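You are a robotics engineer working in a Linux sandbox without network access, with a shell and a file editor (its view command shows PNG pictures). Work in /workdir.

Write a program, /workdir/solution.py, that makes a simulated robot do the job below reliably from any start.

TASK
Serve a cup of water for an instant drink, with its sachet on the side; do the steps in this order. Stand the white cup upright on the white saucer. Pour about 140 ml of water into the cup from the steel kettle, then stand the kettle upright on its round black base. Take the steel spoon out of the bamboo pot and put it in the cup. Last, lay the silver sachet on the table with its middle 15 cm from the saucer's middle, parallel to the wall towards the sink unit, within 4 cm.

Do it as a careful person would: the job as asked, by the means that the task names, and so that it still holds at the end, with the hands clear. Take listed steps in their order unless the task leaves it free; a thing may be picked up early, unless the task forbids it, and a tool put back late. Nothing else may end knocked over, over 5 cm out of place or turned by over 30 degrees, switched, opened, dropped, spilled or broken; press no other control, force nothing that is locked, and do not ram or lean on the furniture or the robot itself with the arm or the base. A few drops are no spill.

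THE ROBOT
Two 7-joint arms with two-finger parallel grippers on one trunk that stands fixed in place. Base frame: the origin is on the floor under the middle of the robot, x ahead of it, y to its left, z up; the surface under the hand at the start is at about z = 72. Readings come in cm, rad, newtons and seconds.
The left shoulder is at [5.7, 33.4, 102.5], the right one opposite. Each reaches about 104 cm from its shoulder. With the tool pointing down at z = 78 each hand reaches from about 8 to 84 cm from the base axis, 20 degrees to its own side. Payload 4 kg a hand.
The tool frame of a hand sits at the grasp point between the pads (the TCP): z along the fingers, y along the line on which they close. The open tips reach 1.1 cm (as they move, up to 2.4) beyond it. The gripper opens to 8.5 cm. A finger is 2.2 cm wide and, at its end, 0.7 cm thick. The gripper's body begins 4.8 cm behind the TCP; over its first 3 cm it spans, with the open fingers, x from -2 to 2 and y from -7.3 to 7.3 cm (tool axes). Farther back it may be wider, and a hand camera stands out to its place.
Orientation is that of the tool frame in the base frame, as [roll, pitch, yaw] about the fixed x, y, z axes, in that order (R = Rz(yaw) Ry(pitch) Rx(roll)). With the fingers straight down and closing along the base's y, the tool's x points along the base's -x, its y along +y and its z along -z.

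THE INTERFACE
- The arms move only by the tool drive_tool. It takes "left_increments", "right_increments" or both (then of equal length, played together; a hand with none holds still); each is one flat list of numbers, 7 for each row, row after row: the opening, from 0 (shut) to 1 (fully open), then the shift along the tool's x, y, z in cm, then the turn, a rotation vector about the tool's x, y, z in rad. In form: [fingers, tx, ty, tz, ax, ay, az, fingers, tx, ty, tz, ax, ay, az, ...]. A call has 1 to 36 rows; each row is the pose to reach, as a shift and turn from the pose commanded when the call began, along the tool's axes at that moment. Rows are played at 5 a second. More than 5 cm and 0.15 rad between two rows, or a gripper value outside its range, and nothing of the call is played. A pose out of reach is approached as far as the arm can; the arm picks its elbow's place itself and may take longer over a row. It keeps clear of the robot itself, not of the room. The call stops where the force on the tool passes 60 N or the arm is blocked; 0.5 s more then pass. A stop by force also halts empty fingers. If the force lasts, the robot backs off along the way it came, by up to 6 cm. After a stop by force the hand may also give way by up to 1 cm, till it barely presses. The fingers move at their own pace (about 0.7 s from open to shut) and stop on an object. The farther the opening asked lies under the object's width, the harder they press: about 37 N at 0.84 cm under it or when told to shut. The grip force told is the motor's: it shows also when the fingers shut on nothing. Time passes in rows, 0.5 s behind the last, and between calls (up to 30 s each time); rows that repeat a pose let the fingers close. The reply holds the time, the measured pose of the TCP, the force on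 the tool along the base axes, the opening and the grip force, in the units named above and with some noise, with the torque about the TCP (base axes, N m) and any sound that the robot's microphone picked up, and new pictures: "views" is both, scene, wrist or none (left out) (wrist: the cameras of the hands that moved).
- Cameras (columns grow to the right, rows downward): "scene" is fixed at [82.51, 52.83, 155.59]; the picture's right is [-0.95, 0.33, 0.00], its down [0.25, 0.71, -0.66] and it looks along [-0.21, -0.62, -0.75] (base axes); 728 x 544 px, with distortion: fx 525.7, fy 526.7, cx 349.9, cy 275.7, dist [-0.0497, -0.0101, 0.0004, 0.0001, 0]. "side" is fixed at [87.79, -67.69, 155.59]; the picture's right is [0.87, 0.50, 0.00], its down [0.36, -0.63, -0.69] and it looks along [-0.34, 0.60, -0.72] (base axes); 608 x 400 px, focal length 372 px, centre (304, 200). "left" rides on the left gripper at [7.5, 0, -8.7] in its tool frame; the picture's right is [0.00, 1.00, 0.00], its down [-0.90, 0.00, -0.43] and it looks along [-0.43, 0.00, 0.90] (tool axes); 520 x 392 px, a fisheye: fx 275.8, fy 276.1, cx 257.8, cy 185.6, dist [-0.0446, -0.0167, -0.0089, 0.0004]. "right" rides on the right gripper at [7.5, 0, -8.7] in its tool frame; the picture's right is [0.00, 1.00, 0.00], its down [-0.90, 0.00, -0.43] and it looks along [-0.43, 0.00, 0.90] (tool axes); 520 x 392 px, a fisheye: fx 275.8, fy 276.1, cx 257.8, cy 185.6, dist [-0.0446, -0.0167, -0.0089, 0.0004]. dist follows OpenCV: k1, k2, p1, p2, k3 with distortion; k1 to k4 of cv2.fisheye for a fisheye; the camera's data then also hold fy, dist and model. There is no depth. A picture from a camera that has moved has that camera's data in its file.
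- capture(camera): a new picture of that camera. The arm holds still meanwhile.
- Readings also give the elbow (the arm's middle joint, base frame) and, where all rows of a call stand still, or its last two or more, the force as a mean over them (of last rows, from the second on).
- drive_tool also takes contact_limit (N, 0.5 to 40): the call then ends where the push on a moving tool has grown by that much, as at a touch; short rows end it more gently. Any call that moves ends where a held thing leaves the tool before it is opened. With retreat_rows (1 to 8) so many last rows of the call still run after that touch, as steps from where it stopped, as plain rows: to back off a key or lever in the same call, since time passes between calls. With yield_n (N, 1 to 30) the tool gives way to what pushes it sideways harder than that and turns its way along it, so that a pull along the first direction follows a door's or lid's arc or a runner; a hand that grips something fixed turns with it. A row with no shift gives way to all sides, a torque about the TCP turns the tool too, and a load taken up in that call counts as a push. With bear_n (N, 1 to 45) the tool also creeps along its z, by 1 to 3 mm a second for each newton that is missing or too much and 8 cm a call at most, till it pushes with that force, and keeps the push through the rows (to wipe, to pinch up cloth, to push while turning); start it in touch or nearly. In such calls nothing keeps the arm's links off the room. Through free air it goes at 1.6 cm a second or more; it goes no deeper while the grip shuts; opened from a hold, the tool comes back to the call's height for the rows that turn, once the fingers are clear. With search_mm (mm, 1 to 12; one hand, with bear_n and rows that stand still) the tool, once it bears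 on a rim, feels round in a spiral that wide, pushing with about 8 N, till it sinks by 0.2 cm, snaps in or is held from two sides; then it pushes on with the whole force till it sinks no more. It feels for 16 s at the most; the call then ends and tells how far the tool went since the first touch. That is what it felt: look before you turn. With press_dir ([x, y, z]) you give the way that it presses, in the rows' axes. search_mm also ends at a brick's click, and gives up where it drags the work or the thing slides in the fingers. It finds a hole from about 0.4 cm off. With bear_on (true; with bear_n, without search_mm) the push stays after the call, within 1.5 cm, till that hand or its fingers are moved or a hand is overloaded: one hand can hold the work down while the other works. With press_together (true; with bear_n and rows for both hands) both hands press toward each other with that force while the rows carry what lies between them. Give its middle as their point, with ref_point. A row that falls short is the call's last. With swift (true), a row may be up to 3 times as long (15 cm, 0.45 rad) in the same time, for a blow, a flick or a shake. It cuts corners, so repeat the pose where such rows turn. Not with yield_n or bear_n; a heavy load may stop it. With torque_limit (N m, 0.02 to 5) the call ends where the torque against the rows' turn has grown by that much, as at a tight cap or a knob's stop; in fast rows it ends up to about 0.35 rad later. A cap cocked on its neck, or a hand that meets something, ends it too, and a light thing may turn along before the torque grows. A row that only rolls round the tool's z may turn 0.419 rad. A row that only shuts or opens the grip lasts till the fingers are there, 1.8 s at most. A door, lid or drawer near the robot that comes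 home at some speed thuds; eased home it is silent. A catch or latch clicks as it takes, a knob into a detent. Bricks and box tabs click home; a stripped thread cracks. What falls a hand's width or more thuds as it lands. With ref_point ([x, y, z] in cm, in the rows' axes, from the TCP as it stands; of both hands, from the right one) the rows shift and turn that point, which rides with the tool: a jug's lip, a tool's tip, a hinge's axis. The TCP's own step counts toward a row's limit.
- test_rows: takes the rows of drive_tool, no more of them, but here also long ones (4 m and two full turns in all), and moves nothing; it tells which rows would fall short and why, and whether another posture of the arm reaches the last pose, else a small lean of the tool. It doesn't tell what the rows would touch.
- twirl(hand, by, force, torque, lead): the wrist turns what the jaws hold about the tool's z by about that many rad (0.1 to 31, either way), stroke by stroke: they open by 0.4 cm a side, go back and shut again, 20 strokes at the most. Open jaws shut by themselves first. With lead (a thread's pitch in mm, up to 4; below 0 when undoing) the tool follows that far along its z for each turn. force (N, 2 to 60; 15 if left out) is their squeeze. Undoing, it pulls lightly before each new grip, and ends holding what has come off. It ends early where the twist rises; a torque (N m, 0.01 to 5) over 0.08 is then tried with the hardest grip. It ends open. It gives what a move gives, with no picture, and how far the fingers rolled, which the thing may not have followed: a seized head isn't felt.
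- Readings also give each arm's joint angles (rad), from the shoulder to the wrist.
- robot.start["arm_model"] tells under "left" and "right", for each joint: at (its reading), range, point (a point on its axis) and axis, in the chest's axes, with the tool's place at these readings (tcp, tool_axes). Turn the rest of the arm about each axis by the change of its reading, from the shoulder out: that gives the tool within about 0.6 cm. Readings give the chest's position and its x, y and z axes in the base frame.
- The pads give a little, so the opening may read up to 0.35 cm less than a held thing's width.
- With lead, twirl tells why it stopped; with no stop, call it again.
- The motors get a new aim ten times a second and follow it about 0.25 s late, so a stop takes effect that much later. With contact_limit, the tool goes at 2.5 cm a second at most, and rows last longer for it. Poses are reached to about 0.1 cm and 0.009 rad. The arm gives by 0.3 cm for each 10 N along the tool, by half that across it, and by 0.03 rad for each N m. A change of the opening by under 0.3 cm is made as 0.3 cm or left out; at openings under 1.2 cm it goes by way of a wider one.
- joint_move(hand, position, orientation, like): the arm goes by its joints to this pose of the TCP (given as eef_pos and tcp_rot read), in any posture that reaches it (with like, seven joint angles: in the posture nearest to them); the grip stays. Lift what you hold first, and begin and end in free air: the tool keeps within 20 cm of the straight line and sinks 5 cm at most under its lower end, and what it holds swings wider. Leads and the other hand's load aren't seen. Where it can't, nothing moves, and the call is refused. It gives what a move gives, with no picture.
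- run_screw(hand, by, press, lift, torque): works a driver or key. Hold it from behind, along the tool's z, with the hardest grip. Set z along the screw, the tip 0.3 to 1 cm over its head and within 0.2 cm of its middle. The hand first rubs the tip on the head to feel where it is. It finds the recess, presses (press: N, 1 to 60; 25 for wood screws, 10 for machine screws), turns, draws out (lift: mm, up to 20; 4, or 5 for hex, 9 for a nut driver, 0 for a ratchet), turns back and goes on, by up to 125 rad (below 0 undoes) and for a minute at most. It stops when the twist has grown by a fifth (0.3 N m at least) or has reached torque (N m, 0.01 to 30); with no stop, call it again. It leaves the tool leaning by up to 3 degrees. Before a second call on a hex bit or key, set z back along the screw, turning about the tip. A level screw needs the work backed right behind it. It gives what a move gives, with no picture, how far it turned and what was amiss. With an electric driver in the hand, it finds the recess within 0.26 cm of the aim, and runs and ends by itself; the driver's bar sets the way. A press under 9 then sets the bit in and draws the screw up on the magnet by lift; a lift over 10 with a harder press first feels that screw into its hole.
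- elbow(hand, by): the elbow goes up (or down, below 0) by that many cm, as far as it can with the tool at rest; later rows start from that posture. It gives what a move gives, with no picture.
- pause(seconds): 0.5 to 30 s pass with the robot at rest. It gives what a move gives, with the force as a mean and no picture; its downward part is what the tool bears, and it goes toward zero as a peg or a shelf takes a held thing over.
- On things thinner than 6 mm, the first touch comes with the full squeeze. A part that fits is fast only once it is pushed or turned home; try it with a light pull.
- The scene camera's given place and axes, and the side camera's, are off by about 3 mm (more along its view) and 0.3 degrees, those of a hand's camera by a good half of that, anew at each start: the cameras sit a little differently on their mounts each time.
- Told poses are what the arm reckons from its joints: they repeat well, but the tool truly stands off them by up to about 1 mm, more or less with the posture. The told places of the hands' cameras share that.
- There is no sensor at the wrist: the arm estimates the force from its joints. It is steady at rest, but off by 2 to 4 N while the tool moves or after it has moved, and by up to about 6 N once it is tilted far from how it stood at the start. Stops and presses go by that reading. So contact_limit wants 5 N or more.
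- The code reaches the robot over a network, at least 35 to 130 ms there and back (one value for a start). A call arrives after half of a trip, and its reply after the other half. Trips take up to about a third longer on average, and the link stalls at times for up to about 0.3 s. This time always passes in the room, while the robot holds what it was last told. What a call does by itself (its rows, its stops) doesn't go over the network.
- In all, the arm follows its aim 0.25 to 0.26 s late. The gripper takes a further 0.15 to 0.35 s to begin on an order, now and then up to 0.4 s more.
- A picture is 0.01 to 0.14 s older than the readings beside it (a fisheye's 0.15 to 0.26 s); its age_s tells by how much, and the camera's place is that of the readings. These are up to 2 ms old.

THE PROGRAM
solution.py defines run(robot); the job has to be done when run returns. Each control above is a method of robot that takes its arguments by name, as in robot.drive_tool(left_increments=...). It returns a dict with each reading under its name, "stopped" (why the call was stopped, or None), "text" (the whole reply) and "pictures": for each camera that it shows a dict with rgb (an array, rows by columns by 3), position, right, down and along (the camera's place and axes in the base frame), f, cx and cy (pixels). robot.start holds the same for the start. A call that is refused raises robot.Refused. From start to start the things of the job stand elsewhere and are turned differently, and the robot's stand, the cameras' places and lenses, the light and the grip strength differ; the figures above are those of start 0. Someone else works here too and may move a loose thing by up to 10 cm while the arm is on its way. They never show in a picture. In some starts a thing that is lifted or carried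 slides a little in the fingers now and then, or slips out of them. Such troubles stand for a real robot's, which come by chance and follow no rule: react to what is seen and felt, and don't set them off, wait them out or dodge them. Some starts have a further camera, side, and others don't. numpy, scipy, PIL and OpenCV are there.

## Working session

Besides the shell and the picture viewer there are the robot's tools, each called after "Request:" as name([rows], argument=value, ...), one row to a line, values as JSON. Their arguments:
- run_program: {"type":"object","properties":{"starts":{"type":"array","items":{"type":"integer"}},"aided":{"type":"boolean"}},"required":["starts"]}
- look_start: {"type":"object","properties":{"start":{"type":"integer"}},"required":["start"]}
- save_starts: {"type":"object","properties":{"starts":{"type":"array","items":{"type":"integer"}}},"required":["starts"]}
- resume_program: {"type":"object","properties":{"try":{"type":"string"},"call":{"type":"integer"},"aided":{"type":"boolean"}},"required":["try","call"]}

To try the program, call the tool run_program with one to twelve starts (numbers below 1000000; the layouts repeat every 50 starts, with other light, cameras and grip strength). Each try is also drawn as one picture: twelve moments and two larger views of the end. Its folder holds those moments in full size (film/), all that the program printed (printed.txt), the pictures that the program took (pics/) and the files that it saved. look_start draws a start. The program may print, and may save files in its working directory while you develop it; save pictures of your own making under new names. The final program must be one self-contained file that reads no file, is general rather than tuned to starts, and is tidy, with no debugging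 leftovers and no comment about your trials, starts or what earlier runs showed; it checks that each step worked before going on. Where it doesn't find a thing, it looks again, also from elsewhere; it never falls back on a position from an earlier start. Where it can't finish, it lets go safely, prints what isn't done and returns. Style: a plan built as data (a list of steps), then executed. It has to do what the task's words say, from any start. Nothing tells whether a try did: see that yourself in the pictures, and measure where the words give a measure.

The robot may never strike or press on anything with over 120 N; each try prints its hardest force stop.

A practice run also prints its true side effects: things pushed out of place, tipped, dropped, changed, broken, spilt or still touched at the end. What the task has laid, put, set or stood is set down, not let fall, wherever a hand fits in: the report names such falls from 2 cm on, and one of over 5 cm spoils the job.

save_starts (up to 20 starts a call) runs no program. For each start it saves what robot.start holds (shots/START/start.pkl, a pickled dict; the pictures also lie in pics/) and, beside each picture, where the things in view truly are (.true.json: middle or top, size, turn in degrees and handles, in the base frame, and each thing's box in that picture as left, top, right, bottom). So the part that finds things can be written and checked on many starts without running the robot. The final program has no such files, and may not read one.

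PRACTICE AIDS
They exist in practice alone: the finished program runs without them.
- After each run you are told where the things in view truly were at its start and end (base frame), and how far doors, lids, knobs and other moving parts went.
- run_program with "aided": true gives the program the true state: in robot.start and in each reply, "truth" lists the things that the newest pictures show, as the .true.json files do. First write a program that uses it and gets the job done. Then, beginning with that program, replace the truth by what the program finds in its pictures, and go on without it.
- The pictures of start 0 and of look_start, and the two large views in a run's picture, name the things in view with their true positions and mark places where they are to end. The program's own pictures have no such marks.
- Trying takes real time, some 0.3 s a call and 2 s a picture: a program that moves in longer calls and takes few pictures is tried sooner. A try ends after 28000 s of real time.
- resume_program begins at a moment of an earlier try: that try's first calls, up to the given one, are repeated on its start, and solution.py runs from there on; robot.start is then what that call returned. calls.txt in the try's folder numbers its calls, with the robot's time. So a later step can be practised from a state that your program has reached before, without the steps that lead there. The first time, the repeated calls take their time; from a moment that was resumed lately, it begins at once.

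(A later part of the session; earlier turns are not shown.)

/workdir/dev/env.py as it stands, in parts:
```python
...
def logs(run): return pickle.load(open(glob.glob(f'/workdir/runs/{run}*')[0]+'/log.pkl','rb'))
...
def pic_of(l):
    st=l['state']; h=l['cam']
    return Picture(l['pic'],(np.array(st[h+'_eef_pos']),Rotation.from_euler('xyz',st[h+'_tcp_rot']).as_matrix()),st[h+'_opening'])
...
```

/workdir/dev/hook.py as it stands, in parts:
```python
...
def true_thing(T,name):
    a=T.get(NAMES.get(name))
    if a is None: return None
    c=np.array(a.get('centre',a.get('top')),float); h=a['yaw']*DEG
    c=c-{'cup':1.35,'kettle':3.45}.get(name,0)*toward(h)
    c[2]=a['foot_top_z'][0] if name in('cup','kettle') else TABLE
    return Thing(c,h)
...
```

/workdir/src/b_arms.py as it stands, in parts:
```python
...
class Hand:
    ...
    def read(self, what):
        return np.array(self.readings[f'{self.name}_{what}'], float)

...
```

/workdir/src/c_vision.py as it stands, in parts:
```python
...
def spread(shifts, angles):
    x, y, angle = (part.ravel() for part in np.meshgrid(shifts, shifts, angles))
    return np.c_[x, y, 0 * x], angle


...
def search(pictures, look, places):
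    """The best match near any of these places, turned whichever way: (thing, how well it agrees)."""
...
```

```bash
cd /workdir && sed -n 1,340p src/d_job.py
```

```text
# ---------------------------------------------------------------- the room

# Upright cylinders round each thing: (offset along its x, radius, height). The mug's include the bottles behind it.
SHAPES = {'cup': [(0, 4.9, 6.2), (6.2, 1.4, 5.8)], 'saucer': [(0, 7.5, 1.9)], 'base': [(0, 9.6, 2.0)],
          'kettle': [(0, 8.3, 3), (0, 7.8, 12), (0, 6.8, 22.3), (-7, 1.6, 20.3), (8.5, 1.8, 22.3), (11, 1.8, 22.3),
                     (13.5, 1.7, 19.5)],
          'pot': [(0, 4.3, 10.2)], 'mug': [(0, 6.5, 9.8), (13, 4.5, TALLEST)], 'sachet': [(0, 4.8, 1.3)],
          'leaning spoon': [(5, 2.4, 16)], 'spoon': [(6, 2.8, 1.5), (-6, 2.8, 1.5)],
          'stirring spoon': [(6, 1.5, 8.5), (8.5, 1.5, 10), (11, 1.5, 12)]}


def on_table(place, height=0.0):
    return np.array([place[0], place[1], TABLE + height])


def pose_of(thing):
    return thing.place, turn(thing.heading * UP)


class Room:
    """Where the things are believed to be. Until they are known, the floor lies above the tallest of them."""

    def __init__(self):
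        self.things = {}
        self.edge, self.wall, self.floor = 20.0, 90.0, TABLE + TALLEST

    def posts(self, name):
        place, heading = self.things[name]
        return [(*(place + out * toward(heading))[:2], radius, place[2] + top) for out, radius, top in SHAPES[name]]

    def gap(self, centres, radii, but=()):
        """The least gap from each set of balls to the wall, its shelf and the things not named in but."""
        to_wall = self.wall - centres[..., 0]
        to_shelf = np.maximum(to_wall - SHELF[0], SHELF[1] - centres[..., 2])
        gap = (np.minimum(to_wall, to_shelf) - radii).min(1)
        posts = [post for name in self.things if name not in but for post in self.posts(name)]
        return np.minimum(gap, gap_to(posts, centres, radii)) if posts else gap

    def passage(self, balls, poses, but):
        """What it costs to carry a thing made of these balls through the poses: more the nearer it passes others."""
        fine = [pose for a, b in zip(poses, poses[1:]) for pose in between(a, b, 10)]
        centres = np.array([place + balls[:, :3] @ rot.T for place, rot in fine])
        gap = min(self.gap(centres, balls[:, 3], but).min(), gap_to(STAND, centres, balls[:, 3]).min())
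        return 2 * max(0, 3 - gap) ** 2 if gap > -1 else np.inf

    def places(self, step, inset=2):
        x, y = np.meshgrid(np.arange(self.edge + inset, self.wall - inset, step), np.arange(-55, 60, step))
        return np.c_[x.ravel(), y.ravel(), np.full(x.size, TABLE)]

    def free_places(self, radius, near, but=()):
        """Places in easy reach with about this much room round them, the roomy ones close to near first."""
        places = self.places(5, radius - 2)
        gap = self.gap(places[:, None], np.array([radius]), but)
        cost = np.linalg.norm(places - near, axis=1) + 8 * np.maximum(0, -gap)
        return [places[i] for i in np.argsort(cost) if gap[i] > -4 and places[i, 0] < 73 and abs(places[i, 1]) < 50]

    def hide(self, picture, names):
        """Keep these things from being taken for another one. What lies on the base stays in view."""
        angles = np.arange(12) * 30 * DEG
        for name in names:
            foot = self.things[name].place[2] if 'spoon' not in name else None
            for x, y, radius, top in self.posts(name):
                points = ring(np.array([x, y, 0]), [radius + 0.3], [foot or top - 3, top], angles)
                picture.hide(points.reshape(-1, 3), ['black', 'dark', 'grey'] if name == 'base' else None)


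# ---------------------------------------------------------------- holds and views

def pinch(point, lean, flip, opening, beyond):
    """The tool's pose in a thing's frame when it closes along y on the point, with the fingers' ends beyond it.

    It comes from above with the wrist leant toward x. The camera is on that side, or on the other with flip.
    """
    rot = frame(-UP * np.cos(lean) - toward(0) * np.sin(lean), toward(np.pi * flip))
    return backed((np.array(point, float), rot), fingertip(opening) - beyond)


def above(pose, height=10.0):
    """A pose over this one and a little back along the fingers, so that an outstretched arm can reach it too."""
    return backed(raised(pose, 0.7 * height), 0.3 * height)


def viewing(eye, target, up):
    """The tool's pose when its camera sees the target from eye, clear of the fingers, with up at the picture's top."""
    return compose((eye, frame(target - eye, up) @ turn([0, -0.15, 0])), inverse(CAMERA))


def views_of(target, distance, slants):
    """Ways to a view of the target, the cheapest from straight above."""
    return [Way(6 * slant, [viewing(target + distance * (UP * np.cos(slant) + toward(side) * np.sin(slant)),
                                    target, up * toward(side))])
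            for slant in slants for side in np.arange(0, 360, 30) * DEG for up in (1, -1)]


# The kettle's frame has its origin in the middle of the foot, x toward the handle and z up.
SPOUT, TOE = np.array([-8.3, 0.0, 19.8]), np.array([-8.0, 0.0, 0.0])
KETTLE_BALLS = np.array([[0, 0, 8.3, 7.9], [0, 0, 15, 7], [-7, 0, 19, 1.8], [10, 0, 19.5, 2.8], [13.5, 0, 14, 2]]
                        + [[*(6.0 * toward(a) + 2.2 * UP), 2.3] for a in np.arange(8) * 45 * DEG])
LANDING_TILT, CARRY_TILT, HANGING, DRY, STEEPEST = np.array([7, 15, 53, 61, 80]) * DEG
POUR_HEADINGS = np.arange(130, 271, 10) * DEG
CROOK = np.array([12.15, 0.0, 16.05])
WEDGE, PINCH, HANDLE_WIDTH = 25 * DEG, 97 * DEG, 2.4
ROLLS, ROLL_OPENINGS = np.array([32, 35, 50, 65, 80, 100]) * DEG, [OPEN, 8.0, 6.2, 5.0, 4.2, 3.5]


def kettle_pose(place, heading, tilt=0.0, point=np.zeros(3)):
    """The kettle's pose with this point of it at place, tipped toward its spout by tilt."""
    rot = turn(heading * UP) @ turn([0, -tilt, 0])
    return place - rot @ point, rot


def handle_hold(roll=WEDGE, opening=OPEN):
    """The tool's pose in the kettle's frame when it comes from the side, one finger's edge at the loop's CROOK.

    At the roll WEDGE the other finger of the wide-open hand is under the handle's lower bend: the weight wedges the
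    handle between the two as in a spanner, so no squeeze is needed. At the roll PINCH the pads lie flat on the handle.
    """
    rot = turn([0, -roll, 0]) @ frame([0, -1, 0], toward(0))
    return CROOK + rot @ [-1.1, -opening / 2, 1.9 - fingertip(opening)], rot


def lift_path(kettle, tilt=CARRY_TILT):
    """The hand's poses from above the table into the wedged hold, and on until the kettle is in the air."""
    standing, hold = pose_of(kettle), handle_hold()
    loose = np.array([13.4, hold[0][1], 11.6]), handle_hold(45 * DEG)[1]
    tipped = compose(kettle_pose(standing[0] + standing[1] @ TOE, kettle.heading, tilt, TOE), hold)
    beside = compose(standing, backed(loose, 6.5))
    return [raised(backed(beside, 3), 14), beside, compose(standing, loose), compose(standing, hold),
            tipped, raised(tipped, 11)]


def pouring(cup, heading, tilt):
    """The kettle's pose at this tilt, with its spout over the cup and its foot clear of the table."""
    early = np.clip((45 * DEG - tilt) / (30 * DEG), 0, 1)
    spout = on_table(cup + (2.5 + 4 * early) * toward(heading), max(10, SPOUT[2] * np.cos(tilt) + 2.5 + 6 * early))
    return kettle_pose(spout, heading, tilt, SPOUT)


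def pour_path(cup, heading):
    """The hand's poses from the kettle's arrival at the cup to its steepest tilt."""
    wedged, pinched = handle_hold(), handle_hold(PINCH, HANDLE_WIDTH)
    return ([compose(pouring(cup, heading, tilt), wedged) for tilt in (CARRY_TILT, 30 * DEG, HANGING)]
            + [compose(pouring(cup, heading, tilt), pinched) for tilt in (HANGING, STEEPEST)])


# The spoon's frame has its origin under its middle as it lies hollow side up, and x toward the bowl.
SPOON_BALLS = np.array([[x, 0, 0.7, 0.7] for x in (-8, -4, 0)] + [[6, 0, 0.7, 2]])
SPOON_IN_POT = np.array([1.1, 0, 8.27]), frame([0.848, 0, -0.53], UP)
SPOON_LYING = np.array([0, 0, -0.6]), turn([0, -6 * DEG, 0])  # with the handle's end down on the table
SPOON_IN_CUP = np.array([4.7, 0, 6.4]), frame([-0.574, 0, 0.819], -toward(0))
CUP_BALLS = np.array([[0, 0, 4, 4.8], [6, 0, 4.5, 1.5]])
SACHET_BALLS = np.array([[0, 0, 0.5, 0.5]] + [[x, y, 0.5, 0.5] for x in (-3, 3) for y in (-3.8, 3.8)])
SACHET_WIDTH, DRAG_OPENING = 6.5, 1.8
LEANS = [(lean * DEG, flip) for lean, flip in ((0, 0), (11, 0), (22, 0), (33, 0), (0, 1), (11, 1), (22, 1), (36, 1), (50, 1), (62, 1))]
SAUCER_WELL, BASE_TOP = 0.5, 1.6
CUP_SWING = 0.6  # how far the cup's foot swings toward fingers that pinch its sloping wall


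# ---------------------------------------------------------------- the job

WATER = 140  # ml
SACHET_ASIDE = np.array([0.0, -15.0, 0.0])  # along the wall, to the robot's right, where the sink unit is
LOOKOUTS = ([46.0, 22.0, 122.0], [40.0, 12.0, 124.0], [54.0, 30.0, 120.0])


class Job:
    """The actions that the job is made of, and the checks that they worked."""

    def __init__(self, robot):
        self.room, readings = Room(), dict(robot.start)
        self.things = self.room.things
        self.left, self.right = (Hand(robot, name, readings, self.room) for name in ('left', 'right'))
        self.left.other, self.right.other = self.right, self.left
        self.hold, self.stood, self.water = None, None, 0.0

    def use(self, hand):
        """The hand, once the other one is out of its way."""
        hand.other.go_home()
        return hand

    def let_go(self):
        if self.hold:
            self.set_kettle_down([self.stood])
        self.left.let_go()
        self.right.let_go()

    def withdraw(self):
        self.left.go_home()
        self.right.go_home()

    # finding things

    def overview(self, eye):
        """Pictures of the near and the far part of the table from each hand; eye is where the left camera goes."""
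        pictures = []
        for hand, side in ((self.left, 1), (self.right, -1)):
            place = np.multiply(eye, [1, side, 1])
            self.use(hand).asked = OPEN
            for slant in (0.1, 0.6):
                hand.begin([Way(0, [viewing(place, place - UP + np.tan(slant) * toward(0), -toward(0))])])
                pictures.append(hand.look())
        return pictures

    def seek(self, pictures, name):
        for picture in pictures:
            self.room.hide(picture, [other for other in self.things if other != name])
        thing, score = search(pictures, name, self.room.places(1.3))
        if score > 0.45:
            self.things[name] = thing

    def sight(self, picture, name, reach=12, least=0.55):
        """Find the thing near where it is believed to be. Returns how far off that was, or infinity."""
        place = self.things[name].place
        self.room.hide(picture, [other for other, thing in self.things.items() if apart(thing.place, place) > 6])
        thing, score = search([picture], name, place + spread(np.arange(-reach, reach + 0.1, min(1, reach / 2)), [0])[0])
        if score < least:
            return np.inf
        self.things[name] = thing
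        return apart(thing.place, place)

    def close_up(self, hand, name, **doubt):
        """Look at the thing from close above, and if need be from aside. True once it is seen where it should be."""
        for slants in ((0, 0.25, 0.5, 0.75), (0.35, 0.6, 0.85)):
            self.use(hand).asked = OPEN
            hand.begin(views_of(self.things[name].place + min(21, max(top for *_, top in SHAPES[name])) * UP, 24, slants))
            if self.sight(hand.look(), name, **doubt) < 3:
                return True
        return False

    def measure(self, hand, name):
        """The thing as it stands now. If it isn't where it was, look over the table again, from other places."""
        for eye in (None, *LOOKOUTS[1:]):
            if eye:
                self.seek(self.overview(eye), name)
            if name in self.things and self.close_up(hand, name):
                return self.things[name]
        raise Trouble(f'the {name} is not to be found')

    def confirm(self, hand, name):
        """A last look before the fingers go round the thing."""
        believed = self.things[name]
        if self.sight(hand.look(), name, least=0.3) > 1.2:
            raise Trouble(f'the {name} has moved')
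        self.things[name] = believed

    def survey(self):
        pictures = self.overview(LOOKOUTS[0])
        self.room.edge, self.room.wall = table_span(pictures)
        for name in ('mug', 'saucer', 'cup', 'kettle', 'base', 'pot', 'sachet'):
            self.seek(pictures, name)
        self.measure(self.right, 'kettle')
        self.room.floor = TABLE
        for name in ('saucer', 'cup', 'base', 'sachet'):
            if name not in self.things:
                self.measure(self.right if name == 'base' else self.left, name)
        self.spoon_is_in_pot()

    def all_is_found(self):
        return all(name in self.things for name in ('saucer', 'cup', 'kettle', 'base', 'pot', 'leaning spoon', 'sachet'))

    # the cup

    def find_rim(self, picture):
        """Place the cup by its rim, which shows against the saucer too; False if that isn't in the picture."""
        place, heading = self.things['cup']
        rim, score = search([picture], 'rim', place + spread(np.arange(-4, 4.1, 0.25), [0])[0])
        if score > 0.22:
            self.things['cup'] = Thing(rim.place, heading)
        return score > 0.22

    def cup_to_saucer(self):
        hand = self.left
        saucer = self.measure(hand, 'saucer')
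        if apart(self.things['cup'].place, saucer.place) > 5 or not self.find_rim(hand.look()):
            self.things['cup'] = Thing(on_table(self.things['cup'].place), self.things['cup'].heading)
            self.measure(hand, 'cup')
        cup, ways = self.things['cup'], []
        for lift in (3, 18):
            there = pose_of(Thing(on_table(saucer.place, SAUCER_WELL), cup.heading))
            path = [pose_of(cup), raised(pose_of(cup), lift), raised(there, lift), raised(there, 6), there]
            cost = 0.1 * lift + self.room.passage(CUP_BALLS, path, ['cup', 'saucer'])
            for side, flip in product(np.arange(70, 291, 27.5) * DEG, (0, 1)):
                hold = compose(pose_of(Thing(np.zeros(3), side + np.pi / 2)), pinch([0, -4.45, 6], 0, flip, 0.7, 2.1))
                poses = [compose(pose, hold) for pose in [raised(path[0], 12)] + path]
                ways.append(Way(cost, poses, toward(cup.heading + side)))
        way = hand.begin(ways, near=['cup', 'saucer'], opening=3.5)
        _, take, high, over, lookout, put = way.poses
        hand.follow([raised(take, 6)])
        if not self.find_rim(hand.look()) or apart(self.things['cup'].place, cup.place) > 1:
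            raise Trouble('the cup has moved')
        hand.follow([raised(take, 4)], opening=3.5)
        hand.enclose(take)
        hand.squeeze(0, 0.3, 1.4)
        hand.follow([high, over, lookout], 2.5)
        self.things['cup'] = Thing(on_table(saucer.place, SAUCER_WELL), cup.heading)
        if not 1.5 < self.sight(hand.look(), 'saucer', least=0.35) < np.inf:
            self.things['saucer'] = saucer
        put = put[0] + self.things['saucer'].place - saucer.place - CUP_SWING * way.label, put[1]
        hand.follow([raised(put, 3), raised(put, 1.8)], 2)
        hand.feel(raised(put, -1), 0.3)
        hand.release(3)
        self.things['cup'] = Thing(on_table(self.things['saucer'].place, SAUCER_WELL), cup.heading)
        hand.follow([raised(hand.aim, 3), raised(hand.aim, 12)], 2)

    def cup_is_on_saucer(self):
        saucer = self.measure(self.left, 'saucer')
        return self.find_rim(self.left.look()) and apart(self.things['cup'].place, saucer.place) < 1.3

    # the kettle

    def turn_kettle(self):
        """Turn the kettle where it stands, by the top of its handle, until the right hand can take it from the side."""
        hand = self.use(self.right)
        place, now = self.measure(hand, 'kettle')
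        pivot = place - 1.5 * toward(now)

        def turned(by):
            return Thing(pivot + 1.5 * toward(now + by), now + by)

        goals = list(np.arange(120, 241, 10) * DEG) + [now] * int(abs(wrap(now - np.pi)) < 65 * DEG)
        ways = [Way(1.2 * abs(wrap(goal - 185 * DEG)) + 1.5 * (goal != now) + 0.3 * abs(wrap(goal - now)),
                    lift_path(turned(wrap(goal - now))) + pour_path(self.things['cup'].place, heading), wrap(goal - now))
                for goal in goals for heading in POUR_HEADINGS[1::2]]
        ranked = hand.rank(ways, taken='kettle')
        if not ranked:
            raise Trouble('the kettle is out of reach')
        if not ranked[0][1].label:
            return
        ways = []
        for order, by in enumerate(list(dict.fromkeys(way.label for _, way, _ in ranked if way.label))[:3]):
            for lean in np.array([-20, -10, 0, 12]) * DEG:
                for flip in (0, 1):
                    hold = pinch([10.3, 0, 19.7], lean, flip, 3.3, 2.2)
                    arc = [compose(pose_of(turned(part)), hold) for part in np.linspace(0, by, 13)]
                    ways.append(Way(order + abs(lean), [backed(arc[0], 11)] + arc + [backed(arc[-1], 11)], by))
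        way = hand.begin(ways, taken='kettle')
        hand.follow([backed(way.poses[1], 6)])
        self.confirm(hand, 'kettle')
        hand.follow([backed(way.poses[1], 4)], opening=6.5)
        hand.enclose(way.poses[1])
```

```bash
cd /workdir && sed -n 341,680p src/d_job.py
```

```text
        hand.squeeze(0, 2.4, 4)
        hand.follow(way.poses[2:-1], 2, 0.08)
        hand.release(6.5)
        hand.follow(way.poses[-1:])
        self.things['kettle'] = turned(way.label)

    def bear(self, rows):
        """Play rows with the kettle in the hand. It rests loosely there, which the robot may take for a loss."""
        while rows:
            stopped = self.right.drive(rows[:36])
            if stopped and 'left the tool' not in stopped:
                raise Trouble(f'right hand: {stopped}')
            row = int(stopped.split('row ')[1].split()[0]) if stopped else 36
            rows = rows[min(row, max(1, len(rows) - 1)) if stopped else 36:]

    def carry(self, poses, shift, angle):
        """Move the kettle through its poses in the present hold."""
        self.bear(self.right.rows([compose(pose, self.hold) for pose in poses], shift, angle))

    def change_hold(self, kettle, to_pinch):
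        """Roll the hand about the finger that the balanced kettle hangs on, from the wedge to the pinch or back."""
        rolls = np.linspace(WEDGE, PINCH, 22)
        openings = np.interp(rolls, ROLLS, ROLL_OPENINGS)
        holds = [(handle_hold(roll, opening), opening) for roll, opening in zip(rolls, openings)]
        holds += [(handle_hold(PINCH, max(opening, HANDLE_WIDTH)), opening) for opening in (3.2, 2.8, 2.4, 2, 1.6, 1.2, 0)]
        holds = holds if to_pinch else holds[::-1]
        self.bear([(compose(kettle, hold), opening) for hold, opening in holds])
        self.hold = holds[-1][0]

    def lift_kettle(self, onward):
        """Wedge the handle and lift the kettle, in a posture from which the arm can follow one of the paths onward."""
        hand = self.right
        self.stood = self.measure(hand, 'kettle')
        ways = [Way(0, lift_path(self.stood) + path) for path in onward]
        beside, inside, seated, tipped, lifted = hand.begin(ways, near=['base'], taken='kettle').poses[1:6]
        hand.follow([beside], opening=OPEN)
        self.confirm_handle()
        hand.enclose(inside)
        unloaded, self.hold = hand.read('force')[2], handle_hold()
        self.bear(hand.rows([seated], 1, 0.04))
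        self.bear(hand.rows([tipped], 0.7, 0.03))
        self.bear(hand.rows([lifted], 1.5, 0.03))
        del self.things['kettle']
        if unloaded - hand.read('force')[2] < 5:
            raise Trouble('the kettle did not come up with the hand')

    def confirm_handle(self):
        self.right.look()

    def set_kettle_down(self, spots):
        hand, to_kettle, ways = self.right, inverse(handle_hold()), []
        self.things.pop('kettle', None)
        for spot in spots:
            path = lift_path(spot, LANDING_TILT)[::-1]
            poses = [compose(pose, to_kettle) for pose in [hand.aim] + path[:2]]
            ways.append(Way(self.room.passage(KETTLE_BALLS, poses, ['base', 'saucer', 'sachet']), path, spot))
        way = hand.choose(ways, near=['base', 'sachet']) if len(ways) > 1 else ways[0]
        over, tipped, seated, inside, beside, clear = way.poses
        self.bear(hand.rows([over], 2.5, 0.06))
        self.bear(hand.rows([tipped], 1, 0.03))
        self.bear(hand.rows([seated], 0.7, 0.03))
        self.things['kettle'], self.hold = way.label, None
        self.bear(hand.rows([inside, beside], 1, 0.04))
        hand.follow([clear])

    def watch_cup(self, heading):
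        """Bring the left camera to where it sees into the cup, beside the kettle."""
        cup, to_kettle = self.things['cup'].place, inverse(self.hold)
        self.right.load = np.c_[KETTLE_BALLS[:, :3] @ to_kettle[1].T + to_kettle[0], KETTLE_BALLS[:, 3]]
        try:
            self.left.begin([Way(abs(abs(side) - 110 * DEG), [viewing(cup + 16 * toward(heading + side) + 22 * UP, cup + 4 * UP, UP)])
                             for side in np.r_[-170:-69:20, 70:171:20] * DEG])
        finally:
            self.right.load = np.zeros((0, 4))

    def fill(self, tilt_to):
        """Tip the kettle little by little until the camera sees enough water in the cup."""
        tilt, water = DRY, 0
        tilt_to(tilt, pace=0.02)
        empty = self.left.look()
        self.find_rim(empty)
        seen = self.things['cup'].place
        while water < WATER - 10 and tilt < STEEPEST:
            tilt += DEG * (0.35 if water else 0.7)
            tilt_to(tilt)
            water = max(water, water_in(self.left.look(), empty, seen))
        tilt_to(DRY, pace=0.05)
        self.right.wait(0.7)
        self.water = water_in(self.left.look(), empty, seen)

    def pour(self):
        hand, cup = self.right, self.things['cup'].place
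        self.lift_kettle([pour_path(cup, heading) for heading in POUR_HEADINGS[1::2]])
        tilts, lifted = [CARRY_TILT, 30 * DEG, 45 * DEG, HANGING], compose(hand.aim, inverse(self.hold))
        ways = [Way(0.5 * abs(heading - 200 * DEG) + self.room.passage(
                    KETTLE_BALLS, [lifted] + [pouring(cup, heading, tilt) for tilt in tilts + [STEEPEST]],
                    ['cup', 'saucer', 'sachet']), pour_path(cup, heading), heading) for heading in POUR_HEADINGS]
        heading = hand.choose(ways, near=['cup', 'saucer']).label

        def tilt_to(*angles, pace=0.04):
            self.carry([pouring(cup, heading, angle) for angle in angles], 2, pace)

        tilt_to(*tilts[:2], pace=0.06)
        self.watch_cup(heading)
        tilt_to(*tilts[2:])
        self.change_hold(pouring(cup, heading, HANGING), True)
        try:
            self.fill(tilt_to)
        finally:
            tilt_to(HANGING)
            self.change_hold(pouring(cup, heading, HANGING), False)
            tilt_to(*tilts[2::-1], pace=0.05)
            self.left.go_home()
        self.set_kettle_down([self.stood])

    def cup_is_filled(self):
        return True

    def kettle_to_base(self):
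        if apart(self.things['kettle'].place, self.things['base'].place) > 12:
            self.measure(self.right, 'base')
        base = on_table(self.things['base'].place, BASE_TOP)
        spots = [Thing(base, heading) for heading in np.arange(90, 231, 10) * DEG]
        self.lift_kettle([lift_path(spot, LANDING_TILT)[::-1] for spot in spots[::2]])
        self.set_kettle_down(spots)

    def kettle_is_on_base(self):
        return apart(self.measure(self.right, 'kettle').place, self.things['base'].place) < 1.3

    # the spoon

    def spoon_is_in_pot(self):
        self.things['leaning spoon'] = self.measure(self.left, 'pot')
        if not self.close_up(self.left, 'leaning spoon', reach=1.5):
            del self.things['leaning spoon']
        return 'leaning spoon' in self.things

    def spoon_from_pot(self):
        """The spoon stands bowl up. Take it by the bowl and lay it flat, so that it can be taken by the handle."""
        if not self.spoon_is_in_pot():
            return
        hand, ways = self.left, []
        standing = compose(pose_of(self.things['leaning spoon']), SPOON_IN_POT)
        places = self.room.free_places(13, self.things['pot'].place + [-18, 18, 0])[:5]
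        for (order, place), heading in product(enumerate(places), np.arange(0, 360, 45) * DEG):
            lying = Thing(place, heading)
            flat = compose(pose_of(lying), SPOON_LYING)
            path = [standing, raised(standing, 12), raised(flat, 16), flat]
            cost = 0.2 * order + self.room.passage(SPOON_BALLS, path[1:], ['leaning spoon'])
            for lean, flip in ((30 * DEG, 0), (42 * DEG, 0), (45 * DEG, 1), (60 * DEG, 1)):
                poses = [compose(pose, pinch([6, 0, 1.1], lean, flip, 3.6, 0.9)) for pose in path]
                ways.append(Way(cost + lean, [backed(poses[0], 7)] + poses, lying))
        way = hand.begin(ways, near=['pot'], taken='leaning spoon', opening=6.5)
        _, take, out, over, put = way.poses
        hand.follow([backed(take, 3)], opening=6.5)
        hand.enclose(take)
        hand.squeeze(0, 2.8, 4.2)
        del self.things['leaning spoon']
        hand.follow([out, over, raised(put, 2.5)], 2.5)
        hand.feel(put, 0.3)
        hand.release(5.5)
        self.things['spoon'] = way.label
        hand.follow([raised(hand.aim, 10)])

    def spoon_to_cup(self):
        hand, ways = self.left, []
        self.things.pop('stirring spoon', None)
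        self.cup_is_on_saucer()
        cup, lying = self.things['cup'], pose_of(self.measure(hand, 'spoon'))
        for heading in cup.heading + np.arange(45, 316, 30) * DEG:
            resting = compose(pose_of(Thing(cup.place, heading)), SPOON_IN_CUP)
            path = [lying, raised(lying, 14), raised(resting, 9), resting]
            end = cup.place + 11 * toward(heading)
            cost = self.room.passage(SPOON_BALLS, path[1:], ['spoon', 'cup', 'saucer']) + sum(
                0.3 * max(0, 20 - apart(end, place)) for place in (self.sachet_place, self.things['sachet'].place))
            for flip in (0, 1):
                poses = [compose(pose, pinch([-2.6, 0, 0], 0, flip, 1, 0)) for pose in path]
                ways.append(Way(cost, [raised(poses[0], 12)] + poses + [above(poses[-1])], heading))
        way = hand.begin(ways, near=['cup', 'saucer'], taken='spoon', opening=3)
        _, take, high, over, put, clear = way.poses
        hand.follow([raised(take, 7)])
        self.confirm(hand, 'spoon')
        hand.follow([raised(take, 2)], opening=2.6)
        hand.follow([raised(take, 0.8)], 0.6)
        hand.feel(raised(take, -0.4), 0.12, 5)
        hand.squeeze(0, 0.25, 1.8)
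        del self.things['spoon']
        hand.follow([high, over, raised(put, 4)], 2.5)
        hand.feel(put, 0.4)
        hand.release(2.5)
        self.things['stirring spoon'] = Thing(cup.place, way.label)
        hand.follow([backed(hand.aim, 2), clear], 2)

    def spoon_is_in_cup(self):
        self.things.setdefault('stirring spoon', self.things['cup'])
        if not self.close_up(self.left, 'stirring spoon', reach=1):
            del self.things['stirring spoon']
        return 'stirring spoon' in self.things

    # the sachet

    @property
    def sachet_place(self):
        return on_table(self.things['saucer'].place + SACHET_ASIDE)

    @property
    def sachet_hands(self):
        return [self.right, self.left][::1 if self.things['sachet'].place[1] < 5 else -1]

    def measure_sachet(self):
        return self.measure(self.sachet_hands[0], 'sachet')

    def ways_to_lay(self, sachet, places):
        """Ways to take the sachet by its long sides and lay it at one of the places."""
        ways = []
        for (order, place), by in product(enumerate(places), np.array([0, -45, 45, -90, 90]) * DEG):
            lying = Thing(place, sachet.heading + by)
            paths = [[pose_of(sachet), raised(pose_of(sachet), lift), raised(pose_of(lying), lift), pose_of(lying)]
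                     for lift in (5, 18)]
            costs = [self.room.passage(SACHET_BALLS, path[1:], ['sachet', 'base', 'saucer']) for path in paths]
            cost, path = (costs[0], paths[0]) if costs[0] < costs[1] + 1 else (costs[1] + 1, paths[1])
            for side, (lean, flip) in product((-np.pi / 2, np.pi / 2), LEANS):
                hold = pinch([0, 0, 0.2 + 1.1 * np.sin(lean)], lean, flip, SACHET_WIDTH, 0)
                poses = [compose(pose, compose(pose_of(Thing(np.zeros(3), side)), hold)) for pose in path]
                ways.append(Way(cost + 0.3 * order + 2 * lean,
                                [above(poses[0])] + poses + [above(poses[-1])], lying))
        return ways

    def ways_to_drag(self, sachet, goal):
        """Ways to draw the sachet toward the goal, with the fingertips on top of it."""
        ways = []
        for heading, length in product(np.arange(90, 271, 20) * DEG, (10, 20)):
            drawn = Thing(sachet.place + length * toward(heading), sachet.heading)
            path = between(pose_of(sachet), pose_of(drawn), 3)
            cost = 0.4 * apart(drawn.place, goal) + 0.3 * self.room.passage(SACHET_BALLS, path, ['sachet', 'base'])
            for side, (lean, flip) in product(np.arange(120, 241, 20) * DEG, LEANS[-4:]):
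                touch = pinch([0.8 - 1.1 * np.cos(lean), 0, 1 + 1.1 * np.sin(lean)], lean, flip, DRAG_OPENING, 0)
                first, last = (compose(pose_of(Thing(thing.place, side)), touch) for thing in (sachet, drawn))
                ways.append(Way(cost + lean, [above(first), first, last, above(last)], drawn))
        return ways

    def lay_sachet(self, hand, poses):
        _, take, high, over, put, clear = poses
        hand.follow([raised(take, 2)])
        hand.enclose(take)
        hand.squeeze(SACHET_WIDTH - 0.3, 0, 9)
        hand.follow([high, over, raised(put, 1.5)], 2.5)
        hand.feel(put, 0.3)
        hand.release(OPEN)
        hand.follow([clear])

    def drag_sachet(self, hand, poses):
        _, first, last, clear = poses
        hand.follow([raised(first, 1.6)], 1, opening=DRAG_OPENING)
        hand.feel(raised(first, -0.3), 0.15, 5)
        hand.drive(hand.rows([(hand.aim[0] + last[0] - first[0], last[1])], 0.6, 0.1)[:36],
                   bear_n=6, press_dir=(-UP @ last[1]).tolist())
        hand.aim = hand.pose
        hand.follow([raised(hand.aim, 3), clear])

    def move_sachet(self, places):
        """Lay the sachet at one of the places. If neither hand can take it where it lies, drag it nearer instead."""
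        sachet = self.things['sachet']
        for ways, opening, move in ((self.ways_to_lay(sachet, places), OPEN, self.lay_sachet),
                                    (self.ways_to_drag(sachet, places[0]), DRAG_OPENING, self.drag_sachet)):
            room = dict(near=['base'], taken='sachet', opening=opening)
            for hand in self.sachet_hands:
                if self.use(hand).rank(ways, **room):
                    way = hand.begin(ways, **room)
                    hand.follow([above(way.poses[1], 6)], opening=OPEN)
                    self.confirm(hand, 'sachet')
                    move(hand, way.poses)
                    self.things['sachet'] = way.label
                    return
        raise Trouble('the sachet is out of reach')

    def clear_base(self):
        """A sachet on or by the base could not be reached once the kettle stands there: move it aside first."""
        if not self.base_is_clear():
            places = self.room.free_places(12, self.things['sachet'].place + [-20, 12, 0], ['sachet'])
            taken = [(self.things['base'].place, 30), (self.sachet_place, 12), (self.things['kettle'].place, 24)]
            self.move_sachet([place for place in places if all(apart(place, at) > room for at, room in taken)][:6:2])

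    def base_is_clear(self):
        return apart(self.measure_sachet().place, self.things['base'].place) > 25

    def sachet_to_place(self):
        self.measure_sachet()
        self.move_sachet([self.sachet_place])

    def sachet_is_in_place(self):
        return apart(self.measure_sachet().place, self.sachet_place) < 2


# ---------------------------------------------------------------- the plan

Step = namedtuple('Step', 'aim actions check tries')

PLAN = [
    Step('find the things', [Job.survey], Job.all_is_found, 2),
    Step('make room at the kettle\'s base', [Job.clear_base], Job.base_is_clear, 4),
    Step('stand the cup on the saucer', [Job.cup_to_saucer], Job.cup_is_on_saucer, 4),
    Step('pour the water into the cup', [Job.turn_kettle, Job.pour], Job.cup_is_filled, 4),
    Step('stand the kettle on its base', [Job.kettle_to_base], Job.kettle_is_on_base, 4),
    Step('put the spoon in the cup', [Job.spoon_from_pot, Job.spoon_to_cup], Job.spoon_is_in_cup, 4),
    Step('lay the sachet beside the saucer', [Job.sachet_to_place], Job.sachet_is_in_place, 6),
]


def carry_out(job, step):
    """Try the step until its check passes. After trouble the hands let go, and the next try starts from a new look."""
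    for _ in range(step.tries):
        try:
            for action in step.actions:
                action(job)
        except Trouble as trouble:
            print(f'Trouble while trying to {step.aim}: {trouble}.')
            job.let_go()
        try:
            if step.check(job):
                return True
        except Trouble as trouble:
            print(f'Could not check the step "{step.aim}": {trouble}.')
    return False


def run(robot):
    job, left = Job(robot), list(PLAN)
    try:
        while left and carry_out(job, left[0]):
            left.pop(0)
        job.withdraw()
    except Trouble as trouble:
        print(f'Stopped: {trouble}.')
    print('Not done: ' + '; '.join(step.aim for step in left) + '.' if left else 'The cup is served.')
```

```bash
cd /workdir && cat dev/hook.py dev/build.sh dev/wview.py dev/env.py dev/v.py dev/mockall.sh; ls runs
```

```text
import pickle, time, traceback
LOG=[]
NAMES={'cup':'cup','saucer':'saucer','kettle':'electric kettle','base':'kettle base','sachet':'drink sachet','pot':'bamboo pot','spoon':'spoon'}
def truth(rep):
    t=rep.get('truth') or []
    if isinstance(t,dict): t=t['things']
    return {a['name']:a for a in t}
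def true_thing(T,name):
    a=T.get(NAMES.get(name))
    if a is None: return None
    c=np.array(a.get('centre',a.get('top')),float); h=a['yaw']*DEG
    c=c-{'cup':1.35,'kettle':3.45}.get(name,0)*toward(h)
    c[2]=a['foot_top_z'][0] if name in('cup','kettle') else TABLE
    return Thing(c,h)
def true_kettle(t):
    K=t['electric kettle']
    pts=[(K['centre'],[3.45,0,10.9]),(K['handles'][0],[13.92,0,12.5])]
    if 'kettle lid' in t: pts+=[(t['kettle lid']['centre'],[-0.05,0,20.6]),(t['kettle lid']['pivot'],[6.3,0,20.6])]
    if 'kettle switch' in t: pts+=[(t['kettle switch']['centre'],[10.6,0,21.7])]
    if len(pts)<3: return None
    A=np.array([p[0] for p in pts],float); B=np.array([p[1] for p in pts],float)
    Rk=Rotation.align_vectors(A-A.mean(0),B-B.mean(0))[0].as_matrix()
    return A.mean(0)-Rk@B.mean(0),Rk
_call=Hand.call
TAG=['']; QUIET=True
def call(self,control,**kw):
    rep=_call(self,control,**kw)
    if control=='capture' and 'pictures' in rep:
        pic=rep['pictures'][kw['camera']]
        LOG.append(dict(tag=TAG[0],cam=kw['camera'],pic=pic,truth=truth(rep),state={k:v for k,v in self.readings.items() if k not in('pictures','arm_model','truth','text')}))
    if 'text' in rep:
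        r=self.readings; n=self.name
        open('trace.txt','a').write('%.1f %s %s %s p%s F%s M%s g%.2f/%.0f %s\n'%(r['clock'],TAG[0],n[0],control[:5],r[n+'_eef_pos'],r[n+'_force'],r[n+'_moment'],r[n+'_opening'],r[n+'_gripper_force'],rep['text'].split('chest axes')[-1].split(']]')[-1].replace('\n',' | ')[:300]))
    if rep.get('stopped') and not QUIET: print('   stop',self.name,TAG[0],rep['stopped'][:90])
    return rep
Hand.call=call
def true_sight(T,name):
    if name=='sachet' and 'drink sachet' in T:
        a=true_thing(T,name); return Thing(a.place+0.6*toward(a.heading+np.pi/2),a.heading)
    if name=='spoon' and name in T: return Thing(on_table(T[name]['centre']),T[name]['yaw']*DEG)
    if name=='leaning spoon' and 'spoon' in T: return Thing(on_table(T['spoon']['centre'])-1.7*toward(T['spoon']['yaw']*DEG),T['spoon']['yaw']*DEG)
    return true_thing(T,name)
class DevJob(Job):
    verbose=True
    def sight(self,picture,name,*a,**k):
        global search
        _s=search; got=[]
        def spy(*x): got.append(_s(*x)); return got[-1]
        search=spy
        try: r=Job0.sight(self,picture,name,*a,**k)
        finally: search=_s
        LOG[-1]['tag']=name; LOG[-1]['things']={k:tuple(v) for k,v in self.things.items()}; t=true_sight(LOG[-1]['truth'],name); b,sc=got[0]
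        e=(apart(b.place,t.place),abs(wrap(2*(b.heading-t.heading)))/2/DEG*(name not in ROUND)) if t else (-1,0)
        if sc<k.get('least',0.55)+0.1 or e[0]>0.6 or e[1]>5 or r>1.5: print('  see#%d %s off %.1f sc %.2f err %.1f %.0f'%(len(LOG)-1,name,r,sc,*e))
        return r
    def find_rim(self,picture):
        r=Job0.find_rim(self,picture); LOG[-1]['tag']='rim'; LOG[-1]['things']={k:tuple(v) for k,v in self.things.items()}; t=true_thing(LOG[-1]['truth'],'cup')
        if not r or t and apart(t.place,self.things['cup'].place)>0.4: print('  rim#%d'%(len(LOG)-1),r,t and self.things['cup'].place-t.place)
        return r
    def confirm_handle(self):
        try: Job0.confirm_handle(self)
        finally: LOG[-1]['tag']='beside'; LOG[-1]['things']={k:tuple(v) for k,v in self.things.items()}
    def fill(self,tilt_to):
        self.note('pinch'); TAG[0]='fill'; Job0.fill(self,tilt_to); TAG[0]='back'; print('  water %.0f'%self.water,' '.join(WLOG[-7:])); WLOG.clear()
    def note(self,tag):
        if not self.verbose: return
        h=self.right; h.call('capture',camera=h.name); LOG[-1]['tag']=tag; T=LOG[-1]['truth']
        k=true_kettle(T) if 'electric kettle' in T else None
        if k is None: return
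        want=compose(h.aim,inverse(self.hold)); e=turn_vector(want[1].T@k[1])/DEG
        tilt=np.arccos(k[1][2,2])/DEG; d=compose(k,(SPOUT,np.eye(3)))[0]-compose(want,(SPOUT,np.eye(3)))[0]
        print('  %s r%.0f t%.1f y%.0f sp %s g%.1f/%.0f'%(tag,e[0],-e[1],e[2],d.round(1),h.opening,h.read('gripper_force')))
    def juggle(self):
        h=self.left; f=Hand.follow
        def follow(poses,*a,**k):
            if h.taken_at and len(poses)==3:
                for i in range(4):
                    try: f(h,poses[:2],*a,**k); f(h,poses[:1],*a,**k)
                    except Trouble: print('  lost in round',i,'at',h.pose[0]); raise
                h.look(); t=LOG[-1]['truth'].get('spoon'); print('  held 4 rounds g%.2f/%.0f'%(h.opening,h.read('gripper_force')),t and compose(inverse(h.pose),(np.array(t['centre']),np.eye(3)))[0].round(1))
            f(h,poses,*a,**k)
        h.follow=follow
    def crush(self):
        def lay(hand,poses):
            hand.follow([raised(poses[1],2)]); hand.enclose(poses[1])
            for o in CRUSH:
                hand.grip(7); hand.grip(o); hand.wait(0.5); print('%.1f:%.2f/%.1f'%(o,hand.opening,hand.read('gripper_force')),end=' ')
            hand.grip(OPEN); hand.follow([poses[0]])
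        self.lay_sachet=lay; self.move_sachet([self.measure_sachet().place])
    def dump(self):
        hand=self.use(self.left); cup=self.things['cup']; ways=[]
        for side in cup.heading + np.arange(70, 291, 27.5) * DEG:
            for flip in (0,1):
                take=compose(pose_of(Thing(cup.place, side + np.pi / 2)), pinch([0, -4.45, 6], 0, flip, 0.7, 2.1))
                for sg in (1,-1):
                    ways.append(Way(0,[raised(take,12),take,raised(take,18),(take[0]+18*UP,turn(sg*115*DEG*toward(side+np.pi/2))@take[1])]))
        w=hand.begin(ways,near=['cup','saucer'],opening=3.5).poses
        hand.follow([w[1]],1.5,opening=3.5); hand.grip(0); hand.follow(w[2:],1.5,0.06); hand.wait(3)
CRUSH=(6.4,6.3,6.2,6.1,6.0,5.9,5.7,5.4,5.0,4.0,0)
Job0=Job; WLOG=[]; _water_in=water_in
def water_in(*a):
    w=_water_in(*a); WLOG.append('%.0f'%w); return w
_run=run
def dev_run(robot,steps,cls=DevJob):
    """steps: digits = plan steps, words = methods"""
    job=cls(robot); ok=True
    try:
        for s in steps:
            TAG[0]=s
            if s.isdigit():
                st=PLAN[int(s)]; st=st._replace(actions=[getattr(cls,a.__name__) for a in st.actions],check=getattr(cls,st.check.__name__))
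                if not carry_out(job,st): raise Trouble('step failed')
                continue
            r=getattr(job,s)()
            if r is not None and not r: print(s,r)
    except Trouble as e: print('TROUBLE in',s,e); ok=False
    except Exception: traceback.print_exc(file=__import__('sys').stdout); ok=False
    if LOG: pickle.dump(LOG,open('log.pkl','wb'))
    return job,ok
#!/bin/bash
# dev/build.sh step step ...  -> aided development build
cd /workdir; cat src/[a-d]*.py dev/hook.py > solution.py
echo "np.set_printoptions(precision=2,suppress=True,linewidth=200)
def run(robot):
    dev_run(robot,'$*'.split())" >> solution.py
exec(open('/workdir/dev/env.py').read())
def fills(run):
    L=logs(run); a=[i for i,l in enumerate(L) if l['tag']=='pinch'][0]; F=[L[a+1]]
    for l in L[a+2:]:
        if l['tag']!='fill': break
        F.append(l)
    return F
def crop(l,c,r=60):
    p=pic_of(l); u,v=p.project(c+4*UP).astype(int); return np.pad(l['pic']['rgb'],((r,r),(r,r),(0,0)))[v:v+2*r,u:u+2*r]
if __name__=='__main__':
    ims=[];tags=[]
    for run in sys.argv[1:]:
        F=fills(run); c=F[0]['things']['cup'][0]; e=pic_of(F[0]); W=[_water_in(pic_of(l),e,c) for l in F]; print(run,np.round(W).astype(int))
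        n=len(F)
        for i in [0,n-17,n-14,n-11,n-8,n-5,n-2,n-1]: i=max(i,0); ims.append(crop(F[i],c)); tags.append('%d: %.0f'%(i,W[i]))
    tile(ims,'/tmp/v.png',8,tags,(195,195))
import sys,glob,json,pickle,time
src=''.join(open(f).read() for f in sorted(glob.glob('/workdir/src/[a-d]*.py')))+open('/workdir/dev/hook.py').read()
exec(compile(src,'all','exec'))
np.set_printoptions(precision=2,suppress=True,linewidth=200)
def logs(run): return pickle.load(open(glob.glob(f'/workdir/runs/{run}*')[0]+'/log.pkl','rb'))
def shots(i):
    s=pickle.load(open(f'/workdir/shots/{i}/start.pkl','rb')); T={}
    for f in glob.glob(f'/workdir/shots/{i}/pics/*.true.json'):
        for t in json.load(open(f))['things']: T[t['name']]=t
    return s,T
def tile(ims,out,cols,tags=None,size=None):
    r=[]
    for i,im in enumerate(ims):
        im=np.clip(np.nan_to_num(im),0,255).astype(np.uint8)
        im=np.ascontiguousarray(im[:,:,::-1] if im.ndim==3 else np.dstack([im]*3))
        if size: im=cv2.resize(im,size,interpolation=cv2.INTER_AREA if size[0]<im.shape[1] else cv2.INTER_CUBIC)
        if tags: cv2.putText(im,str(tags[i]),(3,13),0,0.45,(0,255,255),1)
        r.append(im)
    while len(r)%cols: r.append(r[0]*0)
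    cv2.imwrite(out,np.vstack([np.hstack(r[i:i+cols]) for i in range(0,len(r),cols)]))
def pic_of(l):
    st=l['state']; h=l['cam']
    return Picture(l['pic'],(np.array(st[h+'_eef_pos']),Rotation.from_euler('xyz',st[h+'_tcp_rot']).as_matrix()),st[h+'_opening'])
def start_pics(s): return [pic_of(dict(state=s,cam=h,pic=s['pictures'][h])) for h in ('left','right')]
def true_all(T):
    t=T['pale worktable top']; t=np.array(t.get('top',t.get('centre')))
    D={n:true_thing(T,n) for n in ('saucer','cup','kettle','base','sachet')}
    if D['sachet']: D['sachet']=Thing(D['sachet'].place+0.6*toward(D['sachet'].heading+np.pi/2),D['sachet'].heading)
    D['pot']=Thing(t+[2.3,29,0]); D['mug']=Thing(t+[15.3,-38,0]); return D,t
exec(open('/workdir/dev/env.py').read())
L=logs(sys.argv[1]); idx=eval(sys.argv[2]) if len(sys.argv)>2 else range(len(L)); idx=[i for i in idx if i<len(L)]
cols=int(sys.argv[3]) if len(sys.argv)>3 else 5
w=min(520,1560//cols)
tile([L[i]['pic']['rgb'] for i in idx],'/tmp/v.png',cols,['%d %s'%(i,L[i]['tag']) for i in idx],(w,w*392//520))
#!/bin/bash
cd /workdir; export OMP_NUM_THREADS=1
(python3 dev/mock.py 'range(25)' $* > /tmp/a.txt 2>&1 & python3 dev/mock.py 'range(25,50)' $* > /tmp/b.txt 2>&1; wait); cat /tmp/a.txt /tmp/b.txt > /tmp/mock.txt; grep -iE "trouble|DIAG" /tmp/mock.txt | grep -v '^--' | cut -c1-130 | head -${N:-20}; grep -E '^bad|Error' /tmp/mock.txt; grep -o 'sim [0-9]*' /tmp/mock.txt | awk '{s+=$2; if($2>m)m=$2} END{print "mean sim",s/NR,"max",m}'
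004_start0
005_start0
006_start0
007_start0
008_start0
009_start0
010_start20
011_start20
012_start17
012_start26
012_start3
012_start42
012_start48
012_start70
013_start20
014_start19
015_start19
016_start0
017_start1
017_start20
018_start1
018_start19
018_start20
019_start19
019_start48
020_start48
021_start19
022_start102
022_start105
022_start107
022_start113
022_start116
022_start122
022_start126
022_start128
022_start134
022_start136
022_start140
022_start144
023_start4
023_start41
024_start1
024_start4
025_start1
025_start4
026_start19
026_start48
027_start0
027_start19
027_start48
```

```bash
cd /workdir && export OMP_NUM_THREADS=1 && python3 dev/wview.py 026_start19 026_start48; ls runs/026_start19 runs/021_start19 runs/020_start48 runs/019_start19; cat runs/026_start19/printed.txt | head -60
```

```text
026_start19 [  0   0   0   0   0   0   0   0   0   0   0   0   0   0   0  19  21  31  45  53  65  83  93 103 118 128 144 146]
026_start48 [  0   0   0   0   0   0   0   0   0   0   0   0   0   0  19  33  37  43  53  69  74  81  98 113 120 131 139]
runs/019_start19:
calls.txt
film
film.png
log.pkl
pics
printed.txt
solution.py
trace.txt

runs/020_start48:
calls.txt
film
film.png
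log.pkl
pics
printed.txt
solution.py
trace.txt

runs/021_start19:
calls.txt
film
film.png
log.pkl
pics
printed.txt
solution.py
trace.txt

runs/026_start19:
calls.txt
film
film.png
log.pkl
pics
printed.txt
solution.py
trace.txt
  rim#12 True [-4.28 -0.02  0.  ]
Trouble while trying to stand the cup on the saucer: the left fingers closed to 0.0 cm.
  rim#14 False [-4.58 -0.12  0.  ]
  see#16 cup off 5.2 sc 0.96 err 0.6 1
  pinch r1 t-0.5 y1 sp [-0.   0.3 -0.3] g2.6/41
  water 146 83 93 103 118 128 144 146
Trouble while trying to put the spoon in the cup: left hand: stopped in row 33 (left hand): the held thing left the tool; the commanded pose is now the measured one.
  see#60 stirring spoon off inf sc 0.25 err -1.0 0
  see#61 stirring spoon off inf sc 0.25 err -1.0 0
  see#63 leaning spoon off inf sc 0.07 err 27.8 84
  see#64 leaning spoon off inf sc 0.24 err 22.6 77
  see#71 spoon off 0.7 sc 0.87 err 0.7 1
```

View /tmp/v.png

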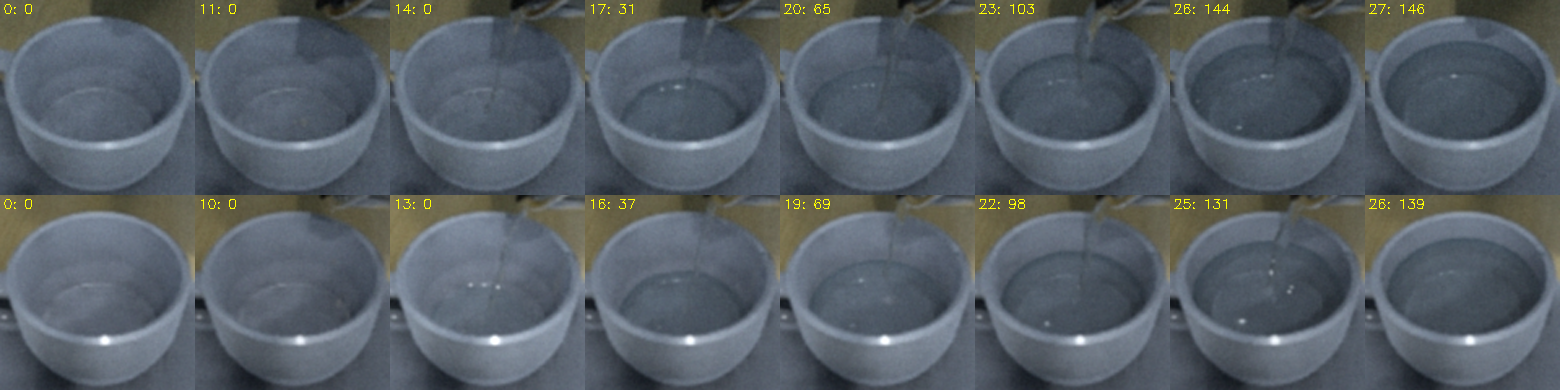

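```bash
cd /workdir && export OMP_NUM_THREADS=1 && cat > dev/wtest.py <<'EOF'
exec(open('/workdir/dev/env.py').read())
def fills(run):
    L=logs(run); return [l for l in L if l['tag'] in('fill','rim') and l['cam']=='left' and l['state']['right_opening']<3.3 and 'cup' in l['truth']]
RUNS=['019_start19','019_start48','020_start48','021_start19','026_start19','026_start48']
if __name__=='__main__':
  for run in RUNS:
    L=logs(run); print(run,[ (l['tag'],l['cam'][0]) for l in L][:8], len(fills(run)))
    F=fills(run)
    if not F: continue
    t=true_thing(F[0]['truth'],'cup'); print(t.place, F[0]['truth']['cup'])
    for l in (F[0],F[len(F)//2],F[-1]):
        p=pic_of(l); r,s=search([p],'rim',t.place+spread(np.arange(-2,2.1,0.25),[0])[0]); print('  rim',r.place-t.place,round(float(s),2),'eye',p.eye-t.place)
EOF
python3 dev/wtest.py
```

```text
019_start19 [('saucer', 'l'), ('cup', 'l'), ('cup', 'l'), ('kettle', 'r'), ('kettle', 'r'), ('lift', 'r'), ('pour', 'l'), ('hang', 'r')] 0
019_start48 [('saucer', 'l'), ('cup', 'l'), ('cup', 'l'), ('kettle', 'r'), ('kettle', 'r'), ('lift', 'r'), ('pour', 'l'), ('hang', 'r')] 0
020_start48 [('saucer', 'l'), ('cup', 'l'), ('cup', 'l'), ('kettle', 'r'), ('kettle', 'r'), ('lift', 'r'), ('lift', 'l'), ('hang', 'r')] 0
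021_start19 [('saucer', 'l'), ('cup', 'l'), ('cup', 'l'), ('kettle', 'r'), ('kettle', 'r'), ('lift', 'r'), ('lift', 'l'), ('hang', 'r')] 0
026_start19 [('0', 'l'), ('0', 'l'), ('0', 'r'), ('0', 'r'), ('kettle', 'r'), ('pot', 'l'), ('leaning spoon', 'l'), ('sachet', 'r')] 28
[57.96 16.69 72.5 ] {'name': 'cup', 'centre': [59.3, 16.5, 75.5], 'size': [12.1, 9.4, 6.0], 'yaw': -8.0, 'tilt': 0, 'foot_top_z': [72.5, 78.5], 'handles': [[64.9, 15.7, 76.7]]}
  rim [ 0.32 -0.11  0.  ] 0.6 eye [-2.34 15.89 21.98]
  rim [ 0.38 -0.07  0.  ] 0.49 eye [-2.34 15.89 21.98]
  rim [ 0.38 -0.13  0.  ] 0.65 eye [-2.34 15.89 21.98]
026_start48 [('0', 'l'), ('0', 'l'), ('0', 'r'), ('0', 'r'), ('kettle', 'r'), ('pot', 'l'), ('leaning spoon', 'l'), ('sachet', 'r')] 27
[51.29  8.77 72.5 ] {'name': 'cup', 'centre': [52.6, 9.1, 75.5], 'size': [12.1, 9.4, 6.0], 'yaw': 14.0, 'tilt': 0, 'foot_top_z': [72.5, 78.5], 'handles': [[58.1, 10.5, 76.7]]}
  rim [ 0.32 -0.25  0.  ] 0.55 eye [-2.65 15.65 22.04]
  rim [ 0.32 -0.25  0.  ] 0.49 eye [-2.65 15.65 22.04]
  rim [ 0.32 -0.25  0.  ] 0.62 eye [-2.65 15.65 22.04]
```

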